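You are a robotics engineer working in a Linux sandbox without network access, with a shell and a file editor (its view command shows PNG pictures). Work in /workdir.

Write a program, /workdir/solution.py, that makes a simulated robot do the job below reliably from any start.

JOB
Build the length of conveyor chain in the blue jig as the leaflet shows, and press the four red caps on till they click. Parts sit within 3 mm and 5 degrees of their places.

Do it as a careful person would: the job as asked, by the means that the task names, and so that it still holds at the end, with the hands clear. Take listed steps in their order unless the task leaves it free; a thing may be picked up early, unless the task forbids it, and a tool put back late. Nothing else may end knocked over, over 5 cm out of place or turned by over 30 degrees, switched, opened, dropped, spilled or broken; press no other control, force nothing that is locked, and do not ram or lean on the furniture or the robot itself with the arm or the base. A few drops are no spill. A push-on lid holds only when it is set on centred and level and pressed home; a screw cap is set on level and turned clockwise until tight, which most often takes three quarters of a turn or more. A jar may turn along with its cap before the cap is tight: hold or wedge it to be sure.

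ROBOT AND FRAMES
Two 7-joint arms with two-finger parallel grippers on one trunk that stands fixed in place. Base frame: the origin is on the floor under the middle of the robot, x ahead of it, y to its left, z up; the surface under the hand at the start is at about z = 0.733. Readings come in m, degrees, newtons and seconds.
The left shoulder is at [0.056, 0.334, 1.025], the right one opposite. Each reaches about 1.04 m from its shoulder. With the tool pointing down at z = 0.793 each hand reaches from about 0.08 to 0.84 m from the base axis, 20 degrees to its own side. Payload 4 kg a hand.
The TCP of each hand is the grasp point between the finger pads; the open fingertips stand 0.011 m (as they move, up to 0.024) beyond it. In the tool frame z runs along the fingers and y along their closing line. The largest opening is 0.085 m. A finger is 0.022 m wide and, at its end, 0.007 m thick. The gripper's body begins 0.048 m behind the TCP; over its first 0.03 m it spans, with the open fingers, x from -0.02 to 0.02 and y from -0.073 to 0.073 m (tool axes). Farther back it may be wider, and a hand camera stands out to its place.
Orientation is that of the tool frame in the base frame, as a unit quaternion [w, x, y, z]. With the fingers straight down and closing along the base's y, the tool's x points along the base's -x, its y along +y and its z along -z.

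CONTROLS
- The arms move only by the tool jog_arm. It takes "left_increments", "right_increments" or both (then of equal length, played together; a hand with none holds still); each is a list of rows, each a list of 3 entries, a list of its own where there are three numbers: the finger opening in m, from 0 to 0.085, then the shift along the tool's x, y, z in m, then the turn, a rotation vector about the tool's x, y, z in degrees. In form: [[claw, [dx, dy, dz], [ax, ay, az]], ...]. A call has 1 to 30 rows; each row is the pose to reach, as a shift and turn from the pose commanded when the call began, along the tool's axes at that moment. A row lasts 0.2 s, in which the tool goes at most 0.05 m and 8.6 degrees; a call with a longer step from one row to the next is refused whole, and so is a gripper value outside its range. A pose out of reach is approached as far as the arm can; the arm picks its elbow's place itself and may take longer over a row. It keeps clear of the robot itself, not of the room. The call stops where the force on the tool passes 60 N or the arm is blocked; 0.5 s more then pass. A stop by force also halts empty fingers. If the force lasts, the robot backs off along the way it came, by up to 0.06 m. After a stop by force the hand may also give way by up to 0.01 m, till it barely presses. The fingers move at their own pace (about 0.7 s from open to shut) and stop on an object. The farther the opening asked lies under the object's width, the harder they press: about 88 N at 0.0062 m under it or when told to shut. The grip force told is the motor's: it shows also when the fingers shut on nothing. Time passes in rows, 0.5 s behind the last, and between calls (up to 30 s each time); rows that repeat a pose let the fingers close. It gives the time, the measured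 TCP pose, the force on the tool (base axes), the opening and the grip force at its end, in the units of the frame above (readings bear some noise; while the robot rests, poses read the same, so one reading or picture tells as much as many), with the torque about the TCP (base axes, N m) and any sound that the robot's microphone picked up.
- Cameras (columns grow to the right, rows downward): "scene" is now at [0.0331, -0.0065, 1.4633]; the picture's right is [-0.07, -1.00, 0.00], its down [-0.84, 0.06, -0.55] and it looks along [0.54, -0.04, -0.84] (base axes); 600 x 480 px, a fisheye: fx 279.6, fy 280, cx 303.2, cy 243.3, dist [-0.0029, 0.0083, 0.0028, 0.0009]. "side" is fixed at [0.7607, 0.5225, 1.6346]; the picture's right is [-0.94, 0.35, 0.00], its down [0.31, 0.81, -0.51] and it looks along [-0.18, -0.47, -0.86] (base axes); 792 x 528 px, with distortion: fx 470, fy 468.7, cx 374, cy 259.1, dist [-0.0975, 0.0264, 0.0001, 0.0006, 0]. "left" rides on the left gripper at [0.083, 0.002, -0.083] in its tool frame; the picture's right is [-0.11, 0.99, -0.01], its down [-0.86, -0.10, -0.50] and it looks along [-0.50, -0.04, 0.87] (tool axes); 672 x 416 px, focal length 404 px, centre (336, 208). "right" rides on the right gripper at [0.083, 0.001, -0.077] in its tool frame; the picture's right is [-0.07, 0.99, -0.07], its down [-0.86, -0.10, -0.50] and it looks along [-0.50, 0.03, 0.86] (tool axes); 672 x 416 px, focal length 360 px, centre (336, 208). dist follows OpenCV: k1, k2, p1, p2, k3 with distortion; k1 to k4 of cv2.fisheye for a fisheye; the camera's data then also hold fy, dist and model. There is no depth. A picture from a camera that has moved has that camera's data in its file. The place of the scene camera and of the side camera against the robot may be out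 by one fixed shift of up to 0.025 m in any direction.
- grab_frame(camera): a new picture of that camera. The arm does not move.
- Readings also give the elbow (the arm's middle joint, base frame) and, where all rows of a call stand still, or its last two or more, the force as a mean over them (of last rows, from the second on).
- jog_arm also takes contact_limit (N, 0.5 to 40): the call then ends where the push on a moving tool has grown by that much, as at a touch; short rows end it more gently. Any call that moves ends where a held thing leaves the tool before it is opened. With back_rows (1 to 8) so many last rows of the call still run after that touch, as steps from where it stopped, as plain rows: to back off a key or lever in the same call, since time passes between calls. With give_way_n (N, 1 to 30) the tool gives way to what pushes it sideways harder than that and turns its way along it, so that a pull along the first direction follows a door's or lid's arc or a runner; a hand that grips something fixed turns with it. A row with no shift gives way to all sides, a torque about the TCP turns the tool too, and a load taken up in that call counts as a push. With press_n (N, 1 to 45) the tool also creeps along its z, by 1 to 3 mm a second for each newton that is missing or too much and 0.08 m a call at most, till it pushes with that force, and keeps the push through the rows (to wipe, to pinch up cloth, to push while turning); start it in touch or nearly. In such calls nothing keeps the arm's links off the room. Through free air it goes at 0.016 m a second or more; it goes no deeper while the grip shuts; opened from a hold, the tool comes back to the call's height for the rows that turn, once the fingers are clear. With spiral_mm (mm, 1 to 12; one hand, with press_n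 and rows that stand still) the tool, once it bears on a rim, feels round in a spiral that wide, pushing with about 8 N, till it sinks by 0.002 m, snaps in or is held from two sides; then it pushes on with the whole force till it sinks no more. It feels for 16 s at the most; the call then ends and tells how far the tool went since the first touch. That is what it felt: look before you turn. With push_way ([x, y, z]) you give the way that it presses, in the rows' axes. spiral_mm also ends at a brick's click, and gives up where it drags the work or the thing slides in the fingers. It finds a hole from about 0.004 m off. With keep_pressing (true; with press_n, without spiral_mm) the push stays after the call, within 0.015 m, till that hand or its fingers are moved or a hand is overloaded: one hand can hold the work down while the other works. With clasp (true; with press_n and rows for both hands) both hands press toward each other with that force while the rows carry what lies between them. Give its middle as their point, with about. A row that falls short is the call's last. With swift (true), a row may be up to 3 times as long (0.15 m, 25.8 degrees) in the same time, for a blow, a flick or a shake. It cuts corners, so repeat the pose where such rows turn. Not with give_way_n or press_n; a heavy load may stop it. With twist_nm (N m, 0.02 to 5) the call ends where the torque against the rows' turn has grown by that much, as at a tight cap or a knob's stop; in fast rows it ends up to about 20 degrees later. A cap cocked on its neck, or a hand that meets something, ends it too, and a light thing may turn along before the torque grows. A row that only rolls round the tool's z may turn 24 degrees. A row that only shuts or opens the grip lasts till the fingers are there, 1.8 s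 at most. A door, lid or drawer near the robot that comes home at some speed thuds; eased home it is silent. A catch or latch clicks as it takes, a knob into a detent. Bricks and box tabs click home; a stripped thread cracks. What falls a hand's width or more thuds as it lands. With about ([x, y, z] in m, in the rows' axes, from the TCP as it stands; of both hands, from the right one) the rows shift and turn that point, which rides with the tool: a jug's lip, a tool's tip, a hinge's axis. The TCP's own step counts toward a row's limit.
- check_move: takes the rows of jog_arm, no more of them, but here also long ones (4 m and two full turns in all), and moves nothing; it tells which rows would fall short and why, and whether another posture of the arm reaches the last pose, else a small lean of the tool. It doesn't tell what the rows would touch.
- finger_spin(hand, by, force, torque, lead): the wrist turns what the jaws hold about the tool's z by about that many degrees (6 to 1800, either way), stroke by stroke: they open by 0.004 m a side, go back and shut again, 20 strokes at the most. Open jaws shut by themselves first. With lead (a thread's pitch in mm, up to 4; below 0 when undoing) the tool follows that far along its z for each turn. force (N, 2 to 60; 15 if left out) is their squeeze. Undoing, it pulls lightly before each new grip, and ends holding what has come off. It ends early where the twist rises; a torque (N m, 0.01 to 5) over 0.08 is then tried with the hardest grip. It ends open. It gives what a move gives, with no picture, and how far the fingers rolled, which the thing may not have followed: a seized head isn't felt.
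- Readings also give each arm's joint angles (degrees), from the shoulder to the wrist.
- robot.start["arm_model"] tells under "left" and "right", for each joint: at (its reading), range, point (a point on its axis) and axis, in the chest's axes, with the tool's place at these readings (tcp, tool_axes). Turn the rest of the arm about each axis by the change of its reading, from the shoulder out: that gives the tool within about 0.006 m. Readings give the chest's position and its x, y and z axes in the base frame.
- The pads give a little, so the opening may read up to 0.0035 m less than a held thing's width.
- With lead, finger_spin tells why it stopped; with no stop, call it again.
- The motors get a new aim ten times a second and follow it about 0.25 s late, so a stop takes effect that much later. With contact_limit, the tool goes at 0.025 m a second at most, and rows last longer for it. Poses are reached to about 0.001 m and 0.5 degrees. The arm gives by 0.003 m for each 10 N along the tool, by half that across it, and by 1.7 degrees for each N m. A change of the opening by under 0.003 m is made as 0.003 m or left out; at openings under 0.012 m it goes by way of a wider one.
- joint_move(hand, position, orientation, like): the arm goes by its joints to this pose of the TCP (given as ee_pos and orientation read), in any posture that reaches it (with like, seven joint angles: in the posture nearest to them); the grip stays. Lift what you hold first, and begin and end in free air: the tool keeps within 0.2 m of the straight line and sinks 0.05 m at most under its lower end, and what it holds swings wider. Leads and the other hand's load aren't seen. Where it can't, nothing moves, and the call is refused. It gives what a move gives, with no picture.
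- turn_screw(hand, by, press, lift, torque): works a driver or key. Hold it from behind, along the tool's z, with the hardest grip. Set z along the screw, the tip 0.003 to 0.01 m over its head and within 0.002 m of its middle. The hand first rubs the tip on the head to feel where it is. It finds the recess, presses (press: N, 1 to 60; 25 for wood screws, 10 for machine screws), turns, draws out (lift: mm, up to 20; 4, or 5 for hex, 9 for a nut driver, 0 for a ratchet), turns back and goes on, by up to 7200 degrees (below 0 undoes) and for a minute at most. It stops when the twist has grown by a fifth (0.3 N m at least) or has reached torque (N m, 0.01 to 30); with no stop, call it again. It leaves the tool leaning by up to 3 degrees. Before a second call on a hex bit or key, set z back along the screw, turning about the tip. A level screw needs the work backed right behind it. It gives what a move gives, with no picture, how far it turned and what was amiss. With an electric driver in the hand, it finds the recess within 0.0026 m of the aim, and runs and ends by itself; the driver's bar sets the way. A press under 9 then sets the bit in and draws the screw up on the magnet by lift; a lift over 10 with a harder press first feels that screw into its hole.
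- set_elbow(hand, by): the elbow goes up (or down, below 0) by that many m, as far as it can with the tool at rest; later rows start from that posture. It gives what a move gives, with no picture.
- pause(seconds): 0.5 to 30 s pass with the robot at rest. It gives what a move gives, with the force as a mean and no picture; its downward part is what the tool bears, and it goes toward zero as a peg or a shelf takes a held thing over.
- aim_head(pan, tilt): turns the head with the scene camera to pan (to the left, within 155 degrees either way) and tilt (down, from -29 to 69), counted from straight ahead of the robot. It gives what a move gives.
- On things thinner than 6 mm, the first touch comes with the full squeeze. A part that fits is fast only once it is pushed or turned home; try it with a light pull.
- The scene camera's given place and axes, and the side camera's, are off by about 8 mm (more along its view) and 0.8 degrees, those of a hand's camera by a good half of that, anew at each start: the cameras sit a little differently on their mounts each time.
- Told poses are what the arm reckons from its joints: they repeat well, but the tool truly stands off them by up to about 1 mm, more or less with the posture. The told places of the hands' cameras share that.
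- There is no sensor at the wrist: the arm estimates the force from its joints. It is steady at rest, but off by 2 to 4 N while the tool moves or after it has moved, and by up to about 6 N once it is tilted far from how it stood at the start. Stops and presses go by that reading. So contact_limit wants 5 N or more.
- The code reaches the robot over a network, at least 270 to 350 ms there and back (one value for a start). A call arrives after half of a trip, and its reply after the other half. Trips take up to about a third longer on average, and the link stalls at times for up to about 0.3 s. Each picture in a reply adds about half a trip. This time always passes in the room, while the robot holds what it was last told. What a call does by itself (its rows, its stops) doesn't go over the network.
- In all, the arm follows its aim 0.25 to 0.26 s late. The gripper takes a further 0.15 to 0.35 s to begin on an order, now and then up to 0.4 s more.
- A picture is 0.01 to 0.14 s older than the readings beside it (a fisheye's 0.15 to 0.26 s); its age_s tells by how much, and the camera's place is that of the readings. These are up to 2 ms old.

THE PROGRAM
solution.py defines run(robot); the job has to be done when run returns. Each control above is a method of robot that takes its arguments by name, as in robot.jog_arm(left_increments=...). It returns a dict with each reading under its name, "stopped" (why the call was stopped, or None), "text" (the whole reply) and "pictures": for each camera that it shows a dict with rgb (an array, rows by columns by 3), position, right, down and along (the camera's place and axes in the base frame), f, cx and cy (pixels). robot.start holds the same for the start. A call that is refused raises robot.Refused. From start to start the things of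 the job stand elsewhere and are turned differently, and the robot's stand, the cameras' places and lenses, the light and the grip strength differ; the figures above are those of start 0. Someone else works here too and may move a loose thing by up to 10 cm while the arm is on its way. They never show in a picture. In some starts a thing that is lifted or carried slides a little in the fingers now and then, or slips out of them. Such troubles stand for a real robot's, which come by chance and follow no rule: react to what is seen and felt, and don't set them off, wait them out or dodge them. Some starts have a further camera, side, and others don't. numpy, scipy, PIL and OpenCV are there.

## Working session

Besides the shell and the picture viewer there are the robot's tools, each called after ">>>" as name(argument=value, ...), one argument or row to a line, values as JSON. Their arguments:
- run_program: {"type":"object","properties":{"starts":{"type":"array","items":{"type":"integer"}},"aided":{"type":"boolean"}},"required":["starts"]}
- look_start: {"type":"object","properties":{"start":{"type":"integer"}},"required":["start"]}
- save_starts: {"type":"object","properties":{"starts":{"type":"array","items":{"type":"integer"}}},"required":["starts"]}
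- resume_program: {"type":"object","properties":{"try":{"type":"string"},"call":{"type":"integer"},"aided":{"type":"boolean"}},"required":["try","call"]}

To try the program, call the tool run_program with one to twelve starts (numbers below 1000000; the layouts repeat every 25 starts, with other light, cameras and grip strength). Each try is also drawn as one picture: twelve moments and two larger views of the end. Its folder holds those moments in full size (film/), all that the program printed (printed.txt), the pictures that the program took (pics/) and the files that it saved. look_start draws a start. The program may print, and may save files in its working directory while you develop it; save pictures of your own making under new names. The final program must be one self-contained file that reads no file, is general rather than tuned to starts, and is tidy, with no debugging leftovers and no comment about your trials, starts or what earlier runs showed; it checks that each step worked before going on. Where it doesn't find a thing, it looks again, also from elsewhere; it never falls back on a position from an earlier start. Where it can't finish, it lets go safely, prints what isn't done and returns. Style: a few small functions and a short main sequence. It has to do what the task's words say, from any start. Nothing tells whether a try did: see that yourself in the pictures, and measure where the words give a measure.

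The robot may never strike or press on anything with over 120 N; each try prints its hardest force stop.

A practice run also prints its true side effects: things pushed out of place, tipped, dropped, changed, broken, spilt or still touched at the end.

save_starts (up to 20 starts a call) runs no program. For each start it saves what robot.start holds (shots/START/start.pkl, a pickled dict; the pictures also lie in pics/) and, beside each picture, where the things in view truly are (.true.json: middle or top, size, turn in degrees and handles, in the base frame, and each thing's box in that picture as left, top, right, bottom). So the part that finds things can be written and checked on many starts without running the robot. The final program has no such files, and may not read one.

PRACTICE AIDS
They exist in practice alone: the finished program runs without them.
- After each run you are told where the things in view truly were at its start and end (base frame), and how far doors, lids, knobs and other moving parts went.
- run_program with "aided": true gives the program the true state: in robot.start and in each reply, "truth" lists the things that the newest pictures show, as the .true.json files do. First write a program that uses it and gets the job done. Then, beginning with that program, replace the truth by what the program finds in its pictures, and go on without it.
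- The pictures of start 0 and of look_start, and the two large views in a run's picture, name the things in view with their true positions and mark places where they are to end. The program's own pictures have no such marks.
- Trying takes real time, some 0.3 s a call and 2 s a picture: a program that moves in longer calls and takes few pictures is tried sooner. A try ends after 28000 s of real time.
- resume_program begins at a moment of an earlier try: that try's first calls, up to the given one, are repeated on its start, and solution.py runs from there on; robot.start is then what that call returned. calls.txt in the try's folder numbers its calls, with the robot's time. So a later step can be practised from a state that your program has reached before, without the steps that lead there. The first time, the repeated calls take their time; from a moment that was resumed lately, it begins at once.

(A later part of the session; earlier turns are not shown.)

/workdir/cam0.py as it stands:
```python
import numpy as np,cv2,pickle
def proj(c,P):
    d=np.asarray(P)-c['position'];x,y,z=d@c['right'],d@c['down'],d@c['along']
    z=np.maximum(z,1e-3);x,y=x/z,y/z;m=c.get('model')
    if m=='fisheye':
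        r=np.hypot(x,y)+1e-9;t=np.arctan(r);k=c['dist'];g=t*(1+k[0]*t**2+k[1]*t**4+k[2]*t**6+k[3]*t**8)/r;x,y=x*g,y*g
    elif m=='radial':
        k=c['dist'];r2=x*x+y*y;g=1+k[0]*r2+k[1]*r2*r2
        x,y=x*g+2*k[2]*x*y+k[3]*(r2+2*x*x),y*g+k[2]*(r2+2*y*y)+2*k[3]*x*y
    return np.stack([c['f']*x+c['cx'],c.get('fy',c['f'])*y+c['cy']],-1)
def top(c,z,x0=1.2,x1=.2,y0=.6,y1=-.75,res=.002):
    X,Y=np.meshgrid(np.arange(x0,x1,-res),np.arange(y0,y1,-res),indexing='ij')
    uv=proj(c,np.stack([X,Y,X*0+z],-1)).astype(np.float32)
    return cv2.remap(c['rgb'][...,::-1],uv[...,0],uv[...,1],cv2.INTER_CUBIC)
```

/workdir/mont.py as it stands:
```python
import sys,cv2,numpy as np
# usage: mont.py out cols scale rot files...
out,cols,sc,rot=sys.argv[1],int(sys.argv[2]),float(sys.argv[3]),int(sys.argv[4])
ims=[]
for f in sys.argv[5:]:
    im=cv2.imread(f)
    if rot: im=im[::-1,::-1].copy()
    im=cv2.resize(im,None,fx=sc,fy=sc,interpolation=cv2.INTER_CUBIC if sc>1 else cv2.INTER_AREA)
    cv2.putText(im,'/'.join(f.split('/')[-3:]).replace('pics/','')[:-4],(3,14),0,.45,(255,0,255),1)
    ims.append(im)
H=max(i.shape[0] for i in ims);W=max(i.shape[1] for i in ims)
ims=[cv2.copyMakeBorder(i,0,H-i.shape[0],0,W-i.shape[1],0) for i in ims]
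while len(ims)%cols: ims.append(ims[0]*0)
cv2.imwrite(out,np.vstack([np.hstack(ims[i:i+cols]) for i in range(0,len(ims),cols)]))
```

```bash
cd /workdir; d=$(ls -d runs/* | tail -1); echo $d; cat $d/printed.txt | sed 's/  */ /g; s/\[ /[/g; s/ \]/]/g' | head -90; ls $d
```

```text
runs/007_start24
l 2.3 [0.4 0.4 1.] -180 [0. -0.] err [-0.4 -0.3 0.1] [-0.1 -0. -0.] F [0.5 -2. 1.3] q [-59 16 -58 105 15 67 176] E [0.11 0.43 1.43]
r 4.0 [0.5 -0.2 1.] 180 [0. -0.] err [-0.3 -0.2 -0.5] [-0.1 0. 0.1] F [-0.9 -0.4 0.3] q [-20 36 -62 85 32 78 136] E [0.28 -0.42 1.37]
r 10.3 [0.473 -0.293 1.025] 0 [30. 0.] err [-0.3 -0.7 0.5] [0.1 0.1 -0.1] F [0.5 0.6 -0.8] q [-22 -1 -29 120 5 32 -11] E [0.05 -0.33 1.44]
 drift [0. 0.3 -0.2] [81.5 0.4 -78.5]
r 14.4 [0.701 -0.292 1.021] 0 [35. 0.] err [0.8 -0.1 0.7] [-0. 0.3 0.1] F [-0.4 -1. -0.9] q [-12 28 -24 88 28 34 -25] E [0.25 -0.37 1.4]
 drift [-0.6 0.2 -0.4] [81.9 0.3 -78.6]
r 18.7 [0.544 -0.093 0.943] 0 [31. -0.] err [0.9 -0.6 -1.6] [-0. -0.7 -0.4] F [0.9 -0.3 0.1] q [28 24 -11 107 45 32 -72] E [0.21 -0.26 1.41]
 drift [0.4 0.3 0.4] [81.2 0.4 -78.3]
r 22.2 [0.544 -0.091 0.851] 0 [35. 0.] err [-1.1 0.6 -0.2] [0.3 0.1 -0.1] F [0.1 -1.6 0.7] q [55 35 24 117 72 7 -109] E [0.2 -0.13 1.37]
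 drift [0.1 0. 0.1] [81.5 -0. -78.2]
r 26.5 [0.505 -0.092 0.832] 1 [55. 0.] err [0.8 0.2 1.] [-0.1 0.1 0.5] F [0.8 -0.1 -1.2] q [98 77 77 135 36 -36 -109] E [0.01 0.08 1.12]
 drift [-0.3 -0.4 -0.6] [81.8 0.3 -78.5]
r 31.1 [0.561 -0.172 0.85] 0 [12. -0.] err [-1. -0.1 0.] [-0.1 0.1 -0.2] F [-0.1 0.4 -0.3] q [58 50 66 101 123 -54 -152] E [0.24 -0.06 1.29]
 drift [0.1 -0.2 -0.4] [82.2 0.4 -78.1]
r 37.0 [0.602 -0.208 0.849] 80 [4. 20.] err [0.3 -0. 0.6] [-0.1 -0.2 -0.2] F [0.5 -0.3 0.3] q [24 46 39 89 126 -64 -65] E [0.34 -0.21 1.31]
 drift [0. 0. 0.1] [81.6 0.2 -78.]
r 43.8 [0.617 -0.246 0.839] -38 [-5. 19.] err [-4.7 11.5 1.9] [3.2 -12.4 30.2] F [-0.1 -1.7 0.3] q [31 75 88 75 94 -108 -176] E [0.41 -0.13 1.13] right hand out of reach, approached as far as the arm can: row 17 (row 17: joint 7 at its end (1 is at the shoulder); short by 0.002 m and 4.0 degrees)
 drift [0.1 0. 0.3] [81.5 0.4 -78.3]
r 49.9 [0.582 -0.195 0.844] 45 [21. 21.] err [-0.3 -0.1 0.2] [-0.2 -0.2 0.1] F [1.7 -0.6 0.8] q [50 66 86 113 82 -86 -70] E [0.32 -0.04 1.19]
 drift [0. 0. 0.1] [81.6 0.4 -78.2]
r 54.6 [0.582 -0.195 0.844] 45 [21. 21.] err [0. 0. -0.1] [0. -0. -0.] F [1.8 -0.8 0.8] q [50 66 86 113 82 -86 -70] E [0.32 -0.04 1.19]
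r 57.2 [0.458 -0.465 0.838] 0 [30. 0.] err [-0.5 0.1 -0.7] [0.5 -0.2 0.] F [-0.6 0.5 -0.5] q [23 64 93 138 83 -86 -62] E [0.41 -0.19 1.21]
 drift [0.3 0. -0.9] [81.6 0.3 -78.1]
r 60.4 [0.449 -0.465 0.832] 0 [36. 0.] err [25.2 0.2 14.8] [0.3 18.5 -0.1] F [0.4 1.2 -0.1] q [18 66 90 145 76 -93 -51] E [0.43 -0.22 1.19] right hand out of reach, approached as far as the arm can: row 2 (row 2: joint 4 at its end (1 is at the shoulder); short by 0.009 m and 6.0 degrees)
 drift [0.2 0.1 0.1] [81.8 0.3 -78.2]
r 66.0 [0.49 -0.465 0.845] 70 [4. 9.] err [-0.1 -0.6 -0.] [-0.3 -0.2 0.2] F [0.3 0.7 -0.8] q [20 68 91 104 107 -94 -27] E [0.43 -0.2 1.18]
 drift [-0.1 0.5 0.3] [82.1 0.6 -78.4]
r 72.2 [0.738 -0.12 0.839] 0 [30. 0.] err [0.4 -0.3 -0.1] [0.2 0.1 0.1] F [-1. 0.1 0.7] q [56 82 95 81 84 -69 -153] E [0.3 0.01 1.08]
 drift [0.2 -0.9 0.2] [81.7 0.3 -78.]
r 75.8 [0.703 -0.12 0.819] 0 [55. 0.] err [-0.6 -0.1 1.2] [0. -0.2 0.] F [0.3 -0.1 0.] q [73 97 94 109 48 -53 -133] E [0.2 0.06 0.97]
 drift [0. 0.7 -0.6] [81.6 0.3 -78.5]
r 82.8 [0.771 -0.119 0.843] -290 [3. 9.] err [0.4 0.3 -1.7] [0. 0.4 -0.2] F [1.2 0.7 0.1] q [24 79 92 23 83 -97 -112] E [0.44 -0.17 1.1]
 drift [0.1 -0.1 0.2] [81.8 0.2 -78.3]
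r 100.9 [0.588 -0.35 0.844] 0 [30. 0.] err [-0.5 -0.3 -0.] [0.2 0.2 0.1] F [0.5 -0.4 -0.3] q [46 67 90 120 80 -72 -99] E [0.34 -0.06 1.18]
 drift [0.2 0.1 -0.1] [81.7 0.4 -78.5]
STOP stopped in row 4 (right hand): the arm was blocked (upper arm on something outside); the commanded pose is now the measured one
r 110.7 [0.566 -0.346 0.841] 2 [50. 0.] err [13.1 4.5 18.8] [-1. 4.8 1.] F [-1.1 0. -1.1] q [-33 48 -42 139 159 54 -141] E [0.31 -0.51 1.31] the right upper arm leant on something, up to 63 N hardest press of base, trunk or arm so far: 62 N stops so far: 1 stopped in row 4 (right hand): the arm was blocked (upper arm on something outside); the commanded pose is now the measured one
 drift [0. 0. 0.1] [81.8 -0.1 -78.4]
r 116.6 [0.619 -0.35 0.849] 70 [3. 10.] err [-0.9 -0.8 -0.4] [0.2 0.2 -0.] F [0.4 0.5 0.5] q [0 43 13 82 157 -56 -87] E [0.35 -0.34 1.33] hardest press of base, trunk or arm so far: 62 N stops so far: 1
 drift [0.1 0.2 0.4] [81.8 0. -78.1]
r 121.8 [0.468 -0.09 0.838] 0 [30. -0.] err [0.4 0.4 -1.7] [-0.2 -0.1 -0.1] F [1.2 -1.9 -0.5] q [78 38 48 125 118 -8 -162] E [0.12 -0.08 1.36] hardest press of base, trunk or arm so far: 62 N stops so far: 1
 drift [0.2 0. 0.1] [81.2 0.6 -78.3]
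r 126.3 [0.433 -0.09 0.818] 0 [55. 0.] err [-0.4 -0.5 0.5] [0.3 0.1 -0.1] F [2.5 0.9 0.5] q [39 54 -33 139 116 82 -176] E [0.33 -0.12 1.27] hardest press of base, trunk or arm so far: 62 N stops so far: 1
 drift [0. 0.1 -0.5] [82. 0.2 -78.6]
r 132.6 [0.5 -0.089 0.845] 70 [4. 9.] err [-0.3 0.6 0.4] [-0.1 -0.1 0.] F [0.5 1.3 -0.4] q [-12 54 -66 99 54 55 0] E [0.39 -0.41 1.28] hardest press of base, trunk or arm so far: 62 N stops so far: 1
 drift [-0.1 0. 0.] [81.7 0.2 -78.3]
r 136.3 [0.55 -0.2 0.87] 90 [-0. 0.] err [0.3 -0.2 0.5] [0.1 0.4 -0.1] F [0.5 0.6 -0.3] q [-20 57 -69 87 54 74 34] E [0.39 -0.46 1.26] hardest press of base, trunk or arm so far: 62 N stops so far: 1
r 137.3 [0.55 -0.2 0.869] 90 [0. 0.] err [0.3 -0.1 -0.6] [-0. -0.2 0.3] F [-0.5 0.4 0.7] q [-20 57 -69 88 54 74 34] E [0.38 -0.45 1.26] hardest press of base, trunk or arm so far: 62 N stops so far: 1
r 138.6 [0.549 -0.2 0.85] 90 [0. -0.] err [-0.8 0.5 -0.1] [0. -0.2 -0.3] F [-0.3 0. 0.5] q [-19 58 -67 89 56 72 32] E [0.39 -0.45 1.25] hardest press of base, trunk or arm so far: 62 N stops so far: 1
r 139.6 [0.551 -0.2 0.85] 90 [0. -0.] err [0.6 -0.5 0.4] [0. -0.2 -0.3] F [-0.1 0. 0.6] q [-19 58 -67 89 56 72 32] E [0.39 -0.46 1.25] hardest press of base, trunk or arm so far: 62 N stops so far: 1
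r 140.6 [0.55 -0.2 0.85] 90 [-0. -0.] err [-0.5 0.1 -0.5] [-0.1 0.2 0.2] F [0.5 0.1 1.] q [-19 58 -67 88 55 72 33] E [0.39 -0.45 1.25] hardest press of base, trunk or arm so far: 62 N stops so far: 1
r 141.6 [0.552 -0.199 0.851] 90 [0. 0.] err [0.7 0.6 0.8] [-0. -0.2 0.2] F [-0.4 -0.4 0.3] q [-19 58 -67 88 56 72 33] E [0.39 -0.45 1.25] hardest press of base, trunk or arm so far: 62 N stops so far: 1
r 142.7 [0.55 -0.2 0.849] 90 [0. 0.] err [0. -0.7 -1.3] [-0. -0.2 0.2] F [1.6 -0.1 0.1] q [-19 58 -67 89 56 71 33] E [0.39 -0.45 1.25] hardest press of base, trunk or arm so far: 62 N stops so far: 1
r 143.9 [0.549 -0.2 0.851] 90 [-0. -0.] err [-0.6 0.1 0.6] [-0.1 0.2 -0.3] F [0.3 -1.4 -1.3] q [-19 58 -67 88 55 72 33] E [0.39 -0.45 1.25] hardest press of base, trunk or arm so far: 62 N stops so far: 1
r 144.9 [0.551 -0.2 0.845] 90 [-0. -0.] err [0.7 0.2 0.2] [0. 0.3 0.2] F [0. 0. -0.5] q [-19 59 -68 88 56 72 33] E [0.4 -0.46 1.25] hardest press of base, trunk or arm so far: 62 N stops so far: 1
r 146.2 [0.55 -0.2 0.83] 90 [0. 0.] err [-0.5 0. 0.] [-0. -0.3 0.2] F [-0.4 0.5 1.6] q [-19 60 -67 90 58 70 31] E [0.4 -0.46 1.24] hardest press of base, trunk or arm so far: 62 N stops so far: 1
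r 148.1 [0.55 -0.2 0.87] 90 [0. 0.] err [0. -0.5 0.1] [0. 0. -0.2] F [1.5 -0.6 -0.8] q [-20 56 -69 88 54 74 34] E [0.38 -0.46 1.26] hardest press of base, trunk or arm so far: 62 N stops so far: 1
{'stopped': None, 'text': 'right hand would fall short: row 2 (row 2: joint 4 at its end (1 is at the shoulder); short by 0.282 m and 0.0 degrees; no clear posture reaches the last pose from here)', 'right hand would fall short': 'row 2 (row 2: joint 4 at its end (1 is at the shoulder); short by 0.282 m and 0.0 degrees; no clear posture reaches the last pose from here)', 'truth': [{'name': 'pin link', 'centre': [0.456, 0.333, 0.762], 'size': [0.08, 0.03, 0.045], 'yaw': -133.0, 'tilt': 0, 'foot_top_z': [0.739, 0.785]}, {'name': 'pin link', 'centre': [0.416, 0.092, 0.762], 'size': [0.08, 0.03, 0.045], 'yaw': 133.0, 'tilt': 0, 'foot_top_z': [0.739, 0.785]}, {'name': 'bush link', 'centre': [0.692, 0.083, 0.752], 'size': [0.08, 0.03, 0.025], 'yaw': -135.0, 'tilt': 0, 'foot_top_z': [0.74, 0.765]}, {'name': 'bush link', 'centre': [0.607, 0.267, 0.752], 'size': [0.08, 0.03, 0.025], 'yaw': -76.0, 'tilt': 0, 'foot_top_z': [0.74, 0.765]}, {'name': 'bush link', 'centre': [0.733, 0.312, 0.752], 'size': [0.08, 0.03, 0.025], 'yaw': 80.0, 'tilt': 0, 'foot_top_z': [0.74, 0.765]}, {'name': 'chain roller', 'centre': [0.53, -0.059, 0.747], 'size': [0.032, 0.032, 0.016], 'yaw': 10.0, 'tilt': 0, 'foot_top_z': [0.739, 0.755]}, {'name': 'chain roller', 'centre': [0.508, 0.006, 0.747], 'size': [0.032, 0.032, 0.016], 'yaw': -134.0, 'tilt': 0, 'foot_top_z': [0.739, 0.755]}, {'name': 'chain roller', 'centre': [0.707, 0.147, 0.747], 'size': [0.032, 0.032, 0.016], 'yaw': -156.0, 'tilt': 0, 'foot_top_z': [0.739, 0.755]}, {'name': 'chain roller', 'centre': [0.497, -0.195, 0.747], 'size': [0.032, 0.032, 0.016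], 'yaw': 91.0, 'tilt': 0, 'foot_top_z': [0.739, 0.755]}, {'name': 'chain roller', 'centre': [0.512, -0.402, 0.747], 'size': [0.032, 0.032, 0.016], 'yaw': -60.0, 'tilt': 0, 'foot_top_z': [0.739, 0.755]}, {'name': 'chain roller', 'centre': [0.684, -0.089, 0.747], 'size': [0.032, 0.032, 0.016], 'yaw': -172.0, 'tilt': 0, 'foot_top_z': [0.739, 0.755]}, {'name': 'inner plate', 'centre': [0.679, -0.305, 0.756], 'size': [0.08, 0.03, 0.005], 'yaw': 96.0, 'tilt': 0, 'foot_top_z': [0.754, 0.759]}, {'name': 'inner plate', 'centre': [0.619, -0.304, 0.756], 'size': [0.08, 0.03, 0.005], 'yaw': 92.0, 'tilt': 0, 'foot_top_z': [0.754, 0.759]}, {'name': 'inner plate', 'centre': [0.794, -0.325, 0.756], 'size': [0.08, 0.03, 0.005], 'yaw': -91.0, 'tilt': 0, 'foot_top_z': [0.754, 0.759]}, {'name': 'outer plate', 'centre': [0.737, -0.32, 0.756], 'size': [0.08, 0.03, 0.005], 'yaw': -102.0, 'tilt': 0, 'foot_top_z': [0.754, 0.759]}, {'name': 'outer plate', 'centre': [0.558, -0.293, 0.756], 'size': [0.08, 0.03, 0.005], 'yaw': -72.0, 'tilt': 0, 'foot_top_z': [0.754, 0.759]}], 'pictures': {}}
r 152.2 [0.5 -0.05 0.83] 30 [30. 17.] err [-0.2 0.1 0.3] [0.2 -0.2 -0.1] F [1. -0.6 -1.] q [-4 49 -56 124 115 42 -105] E [0.37 -0.36 1.3] hardest press of base, trunk or arm so far: 62 N stops so far: 1
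r 155.4 [0.851 -0.299 0.848] 0 [35. -0.] err [1. 1.1 -1.5] [-0.3 0.3 0.1] F [-0.5 -0.7 -1.] q [-17 65 -50 64 73 42 -45] E [0.42 -0.45 1.21] hardest press of base, trunk or arm so far: 62 N stops so far: 1
r 159.6 [0.451 -0. 0.83] 40 [27. 22.] err [0.7 -0.5 0.4] [0.2 -0.2 -0.1] F [1.4 -0.3 0.6] q [1 50 -59 126 118 43 -104] E [0.38 -0.33 1.3] hardest press of base, trunk or arm so far: 62 N stops so far: 1
STOP stopped in row 8 (right hand): the arm was blocked (upper arm on something outside); the commanded pose is now the measured one
r 163.1 [0.356 -0.281 0.831] 41 [2. 1.] err [5.6 18.8 1.3] [1.2 -1.9 0.9] F [-0.7 0.6 0.3] q [-40 41 -69 131 57 46 -29] E [0.26 -0.51 1.35] the right upper arm leant on something, up to 33 N hardest press of base, trunk or arm so far: 62 N stops so far: 2 stopped in row 8 (right hand): the arm was blocked (upper arm on something outside); the commanded pose is now the measured one
r 166.3 [0.6 0.001 0.83] 90 [-0. 0.] err [-0.5 0.9 -0.2] [0. 0.2 0.] F [0.5 -0.1 -0.6] q [10 70 -65 57 59 82 30] E [0.45 -0.27 1.18] hardest press of base, trunk or arm so far: 62 N stops so far: 2
r 168.1 [0.599 0. 0.83] 90 [-0. 0.] err [0. 0. 0.] [0. 0. 0.] F [0.8 -0.6 0.1] q [14 63 -46 57 42 74 37] E [0.42 -0.25 1.22] hardest press of base, trunk or arm so far: 62 N stops so far: 2
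r 171.5 [0.35 -0.35 1.] 40 [0. -0.] err [0.4 -0.3 -0.2] [-0.1 -0. 0.3] F [1.4 0.4 -0.6] q [-55 4 -53 113 3 64 41] E [0.07 -0.35 1.44] hardest press of base, trunk or arm so far: 62 N stops so far: 2
l 177.8 [0.474 0.108 1.024] 0 [30. 0.] err [0.9 0.3 -0.3] [0.3 0.1 -0.2] F [0.8 0.4 0.9] q [10 12 -36 108 39 46 -68] E [0.14 0.32 1.44] hardest press of base, trunk or arm so far: 62 N stops so far: 2
 drift [-1. 0. 0.1] [77. 2.7 -81.1]
l 181.7 [0.701 0.109 1.021] 0 [35. 0.] err [0.9 0.7 0.4] [-0.1 0.3 0.2] F [1.5 -0.9 0.1] q [8 35 -31 78 48 48 -55] E [0.3 0.3 1.37] hardest press of base, trunk or arm so far: 62 N stops so far: 2
 drift [-0.6 -0.1 -0.5] [77.1 2.3 -81.3]
l 185.8 [0.544 -0.092 0.945] 0 [30. -0.] err [0.9 0.4 0.6] [-0.2 -0.4 -0.1] F [1.3 -1. 0.6] q [37 40 -26 80 53 56 -84] E [0.28 0.17 1.35] hardest press of base, trunk or arm so far: 62 N stops so far: 2
 drift [-1. -0.3 -0.2] [76.6 2.6 -81.4]
l 189.1 [0.545 -0.092 0.852] 0 [35. 0.] err [0.1 0.3 0.5] [0.1 -0. 0.4] F [1.4 -0.6 1.3] q [43 47 -18 89 67 45 -103] E [0.28 0.13 1.32] hardest press of base, trunk or arm so far: 62 N stops so far: 2
 drift [-0.1 0.4 -0.2] [76.7 2.9 -81.2]
l 192.7 [0.504 -0.092 0.831] 0 [55. 0.] err [-0.2 -0. -0.4] [0.3 -0. -0.1] F [2.1 -2.7 0.4] q [64 51 -3 103 95 50 -147] E [0.21 0.04 1.29] hardest press of base, trunk or arm so far: 62 N stops so far: 2
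 drift [0.2 0.2 0.1] [76.6 2.6 -81.4]
l 197.0 [0.563 -0.012 0.849] 0 [12. -0.] err [0.6 -0.3 -0.5] [-0.3 -0.2 -0.3] F [0. -0.8 1.] q [15 53 -45 78 52 60 -71] E [0.38 0.25 1.28] hardest press of base, trunk or arm so far: 62 N stops so far: 2
 drift [-0.2 -0.3 -0.1] [76.9 2.2 -81.2]
l 203.0 [0.602 0.024 0.849] -80 [3. -20.] err [0.1 0.8 0.2] [0.1 0.5 0.] F [0.5 -2.2 0.8] q [-9 68 -72 76 56 61 21] E [0.44 0.4 1.19] hardest press of base, trunk or arm so far: 62 N stops so far: 2
 drift [0. 0. 0.1] [77.2 2.6 -81.3]
l 210.4 [0.621 0.072 0.837] 70 [-7. -19.] err [-0.3 -0.6 0.3] [-0.2 -0.3 -0.] F [-0.6 -0.8 1.4] q [-3 61 -43 63 18 65 -99] E [0.42 0.36 1.23] hardest press of base, trunk or arm so far: 62 N stops so far: 2
 drift [0. -0.1 -0.1] [77.2 2.6 -81.4]
l 217.3 [0.583 0.01 0.844] -45 [21. -21.] err [0.5 -0. -0.4] [0.1 -0. -0.] F [0.7 -0.7 0.7] q [-2 50 -49 100 71 26 -41] E [0.38 0.35 1.3] hardest press of base, trunk or arm so far: 62 N stops so far: 2
 drift [-0.1 0. -0.1] [76.7 2.5 -81.1]
l 221.7 [0.583 0.01 0.844] -45 [21. -21.] err [0. 0. 0.] [-0. -0. -0.] F [0.7 -0.8 0.7] q [-2 50 -49 100 71 26 -41] E [0.38 0.35 1.3] hardest press of base, trunk or arm so far: 62 N stops so far: 2
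l 225.1 [0.42 0.303 0.86] -4 [29. -2.] err [15.6 -30. -0.9] [0.2 0.7 -4.2] F [1.3 -1.5 -0.1] q [-43 31 -64 145 111 33 -111] E [0.21 0.48 1.39] left hand out of reach, approached as far as the arm can: row 10 (row 10: joint 4 at its end (1 is at the shoulder); short by 0.034 m and 4.0 degrees) hardest press of base, trunk or arm so far: 62 N stops so far: 2
 drift [0. 0. 0.] [76.7 2.8 -81.4]
l 228.2 [0.42 0.304 0.86] -4 [29. -2.] err [45.2 -64.5 22.] [7.7 24.8 25.3] F [0.9 -1.3 0.5] q [-48 38 -74 145 106 42 -106] E [0.22 0.52 1.36] left hand out of reach, approached as far as the arm can: row 1 (row 1: joint 4 at its end (1 is at the shoulder); short by 0.01 m and 4.0 degrees) hardest press of base, trunk or arm so far: 62 N stops so far: 2
 drift [-0.1 -0.1 0.] [76.3 2.6 -81.4]
l 234.1 [0.436 0.311 0.864] -90 [-0. -0.] err [0.3 -0.2 0.2] [-0.3 0.3 -0.] F [0. -0.7 0.7] q [-44 54 -81 113 58 70 30] E [0.29 0.57 1.28] hardest press of base, trunk or arm so far: 62 N stops so far: 2
calls.txt
film
film.png
log.pkl
pics
printed.txt
solution.py
```

```bash
cd /workdir
python3 -c "
import pickle,cv2,numpy as np
L=pickle.load(open('runs/007_start24/log.pkl','rb'))
print([(i,l['side'][0],l['tag']) for i,l in enumerate(L)])
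for i,l in enumerate(L): cv2.imwrite(f'v/l{i}.png',l['rgb'][...,::-1])
print(L[0]['f'],L[-1]['f'])
"; python3 mont.py v/a.png 2 1.4 0 v/l{0,1,3,4,6,8}.png
```

```text
[(0, 'r', 'survey'), (1, 'r', 'survey'), (2, 'r', 'jig'), (3, 'r', 'jig'), (4, 'r', 'jig'), (5, 'r', 'jig'), (6, 'r', 'jig'), (7, 'r', 'jig'), (8, 'r', 'jig'), (9, 'r', 'roller'), (10, 'r', 'roller'), (11, 'r', 'roller'), (12, 'r', 'cap'), (13, 'r', 'cap'), (14, 'r', 'cap'), (15, 'r', 'rack'), (16, 'r', 'rack'), (17, 'r', 'rack'), (18, 'r', 'roller'), (19, 'r', 'roller'), (20, 'r', 'roller'), (21, 'l', 'survey'), (22, 'l', 'survey'), (23, 'l', 'jig'), (24, 'l', 'jig'), (25, 'l', 'jig'), (26, 'l', 'jig'), (27, 'l', 'jig'), (28, 'l', 'jig'), (29, 'l', 'jig'), (30, 'l', 'pin link'), (31, 'l', 'pin link'), (32, 'l', 'pin link'), (33, 'l', 'pin link'), (34, 'l', 'pin link'), (35, 'l', 'pin link'), (36, 'l', 'bush link'), (37, 'l', 'bush link'), (38, 'l', 'bush link'), (39, 'l', 'bush link'), (40, 'l', 'bush link'), (41, 'l', 'bush link')]
395.3 420.8
```

View /workdir/v/a.png

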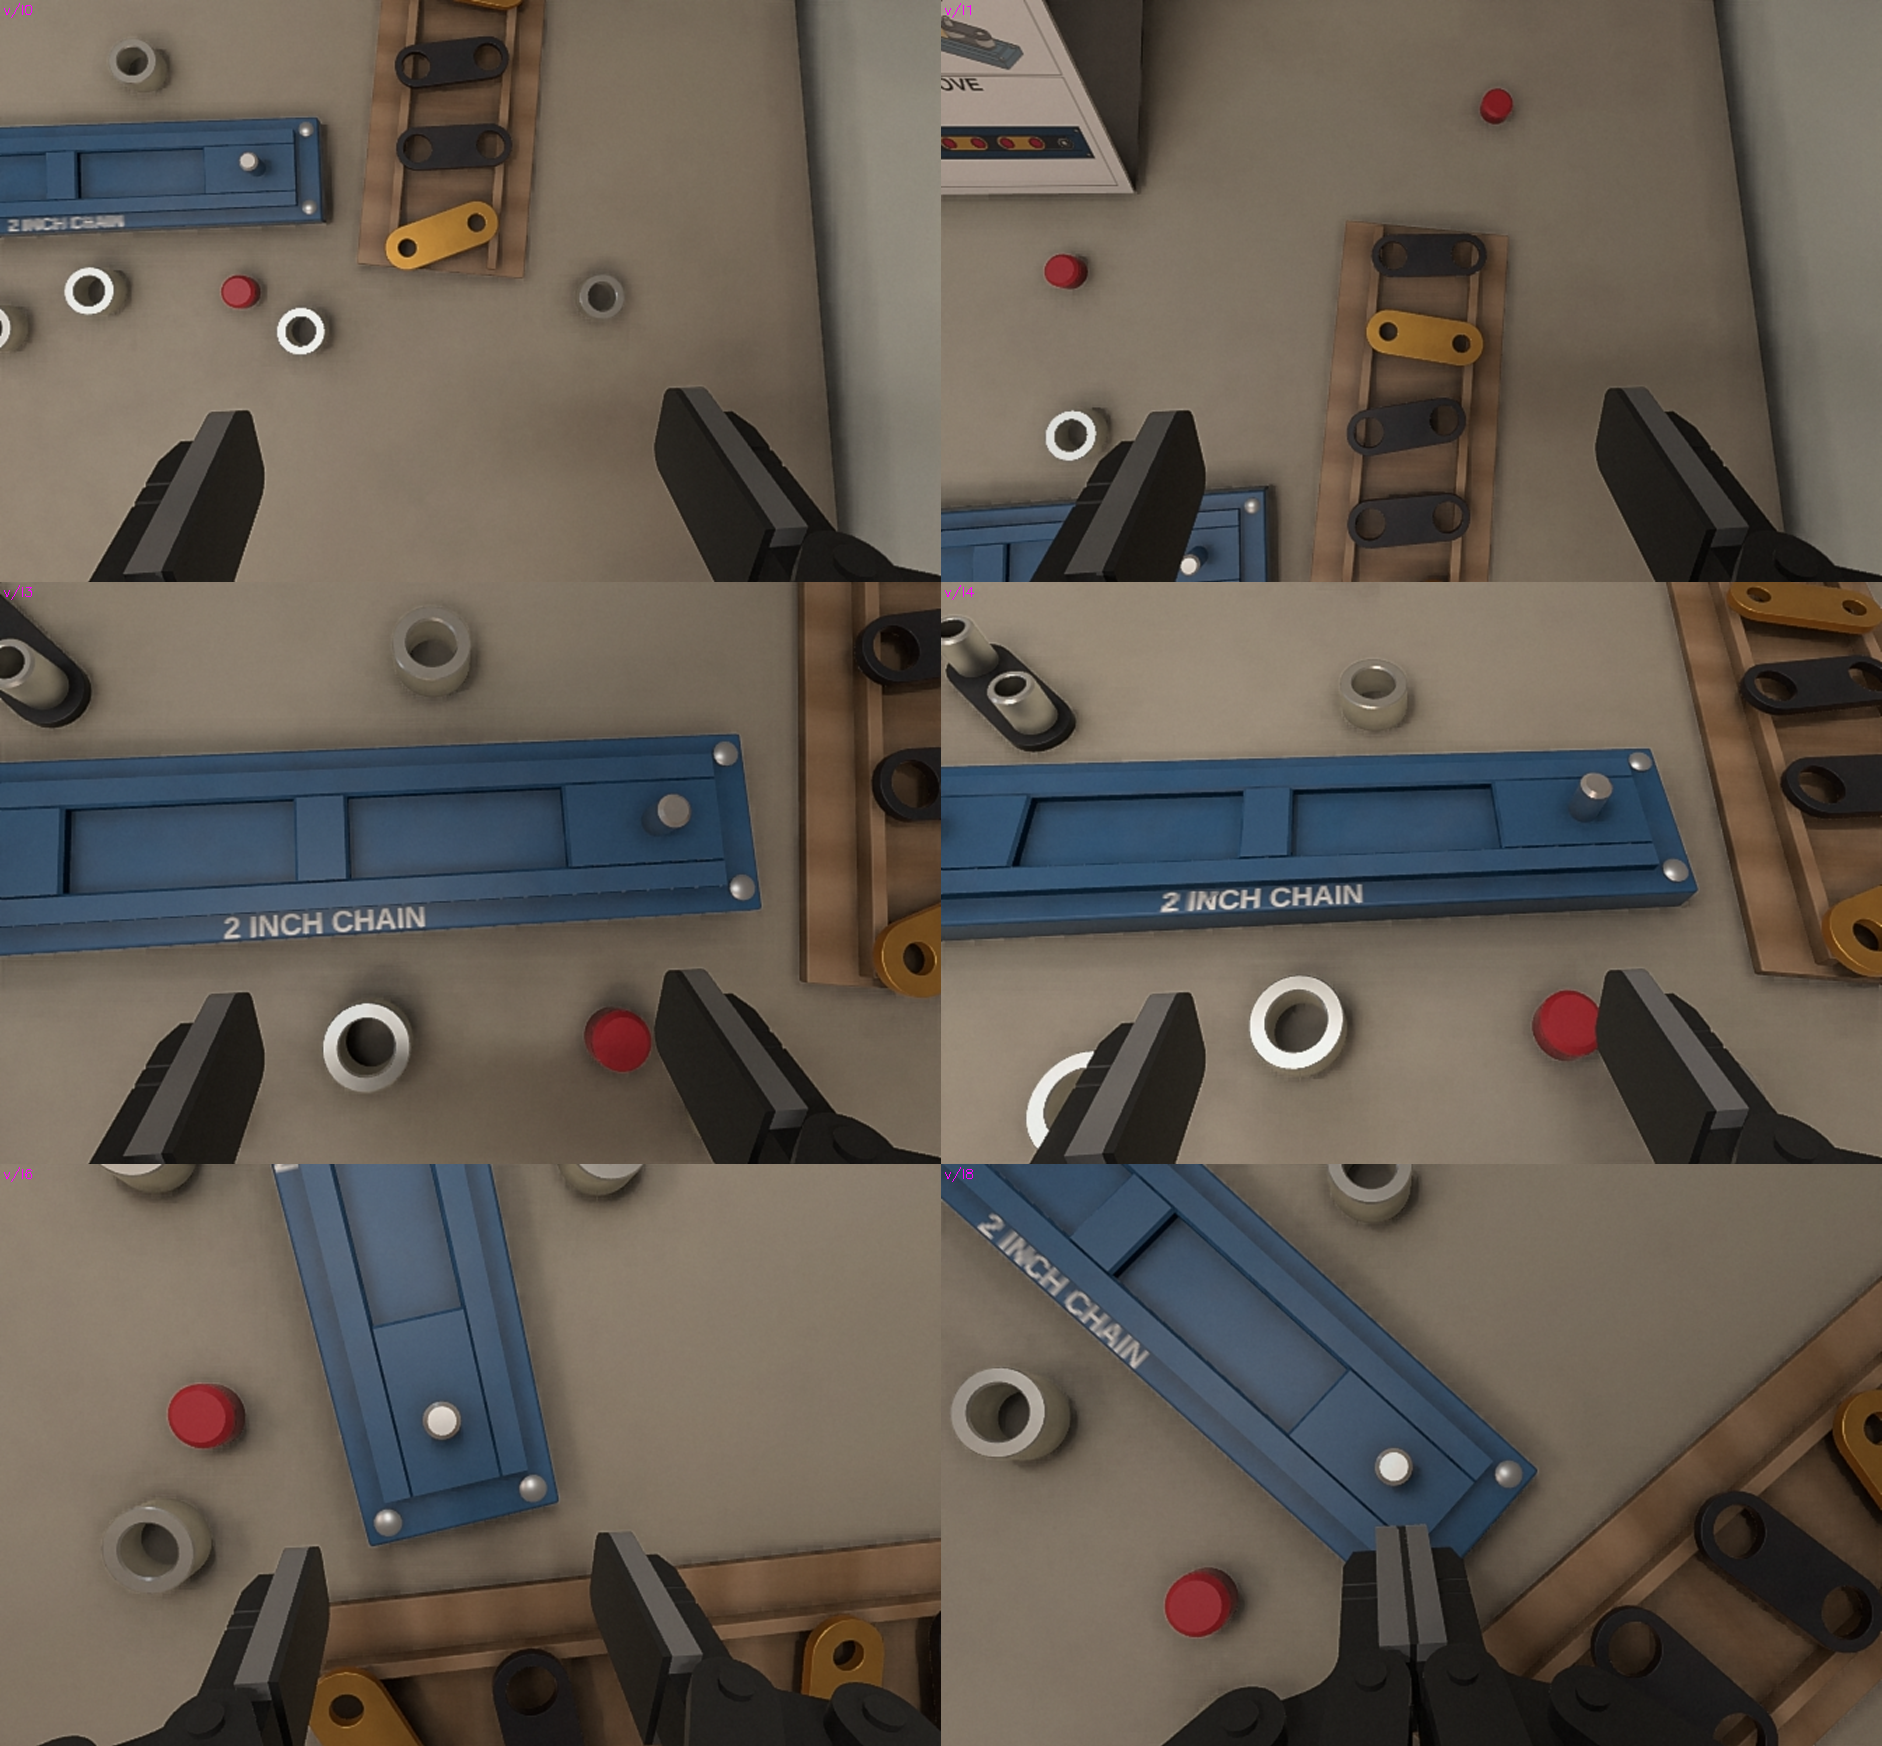

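```bash
cd /workdir; python3 -c "
import pickle,cv2,numpy as np
from cam0 import proj
L=pickle.load(open('runs/007_start24/log.pkl','rb'))
def crop(i,P,r,n=480):
    u,v=proj(L[i],np.array(P)) if len(P)==3 else P
    M=np.array([[n/2/r,0,n/2-u*n/2/r],[0,n/2/r,n/2-v*n/2/r]])
    im=cv2.warpAffine(L[i]['rgb'][...,::-1],M,(n,n),flags=cv2.INTER_CUBIC);im=(255*(im/255)**.7).astype(np.uint8);cv2.putText(im,str(i),(5,20),0,.7,(255,0,255),2);return im
ims=[crop(32,[.456,.333,.762],110),crop(35,[.416,.092,.762],110),crop(39,[.607,.267,.752],100),crop(41,[.607,.267,.752],100),
crop(9,[.512,-.402,.747],50),crop(11,[.512,-.402,.747],50),crop(13,[.79,-.075,.747],50),crop(14,[.79,-.075,.747],50),
crop(8,(335,335),90),crop(21,(130,340),100),crop(21,(540,340),100),crop(7,[.6,-.17,.76],130)]
cv2.imwrite('v/a.png',np.vstack([np.hstack(ims[i:i+4]) for i in (0,4,8)]))
"
```

```text
(no output)
```

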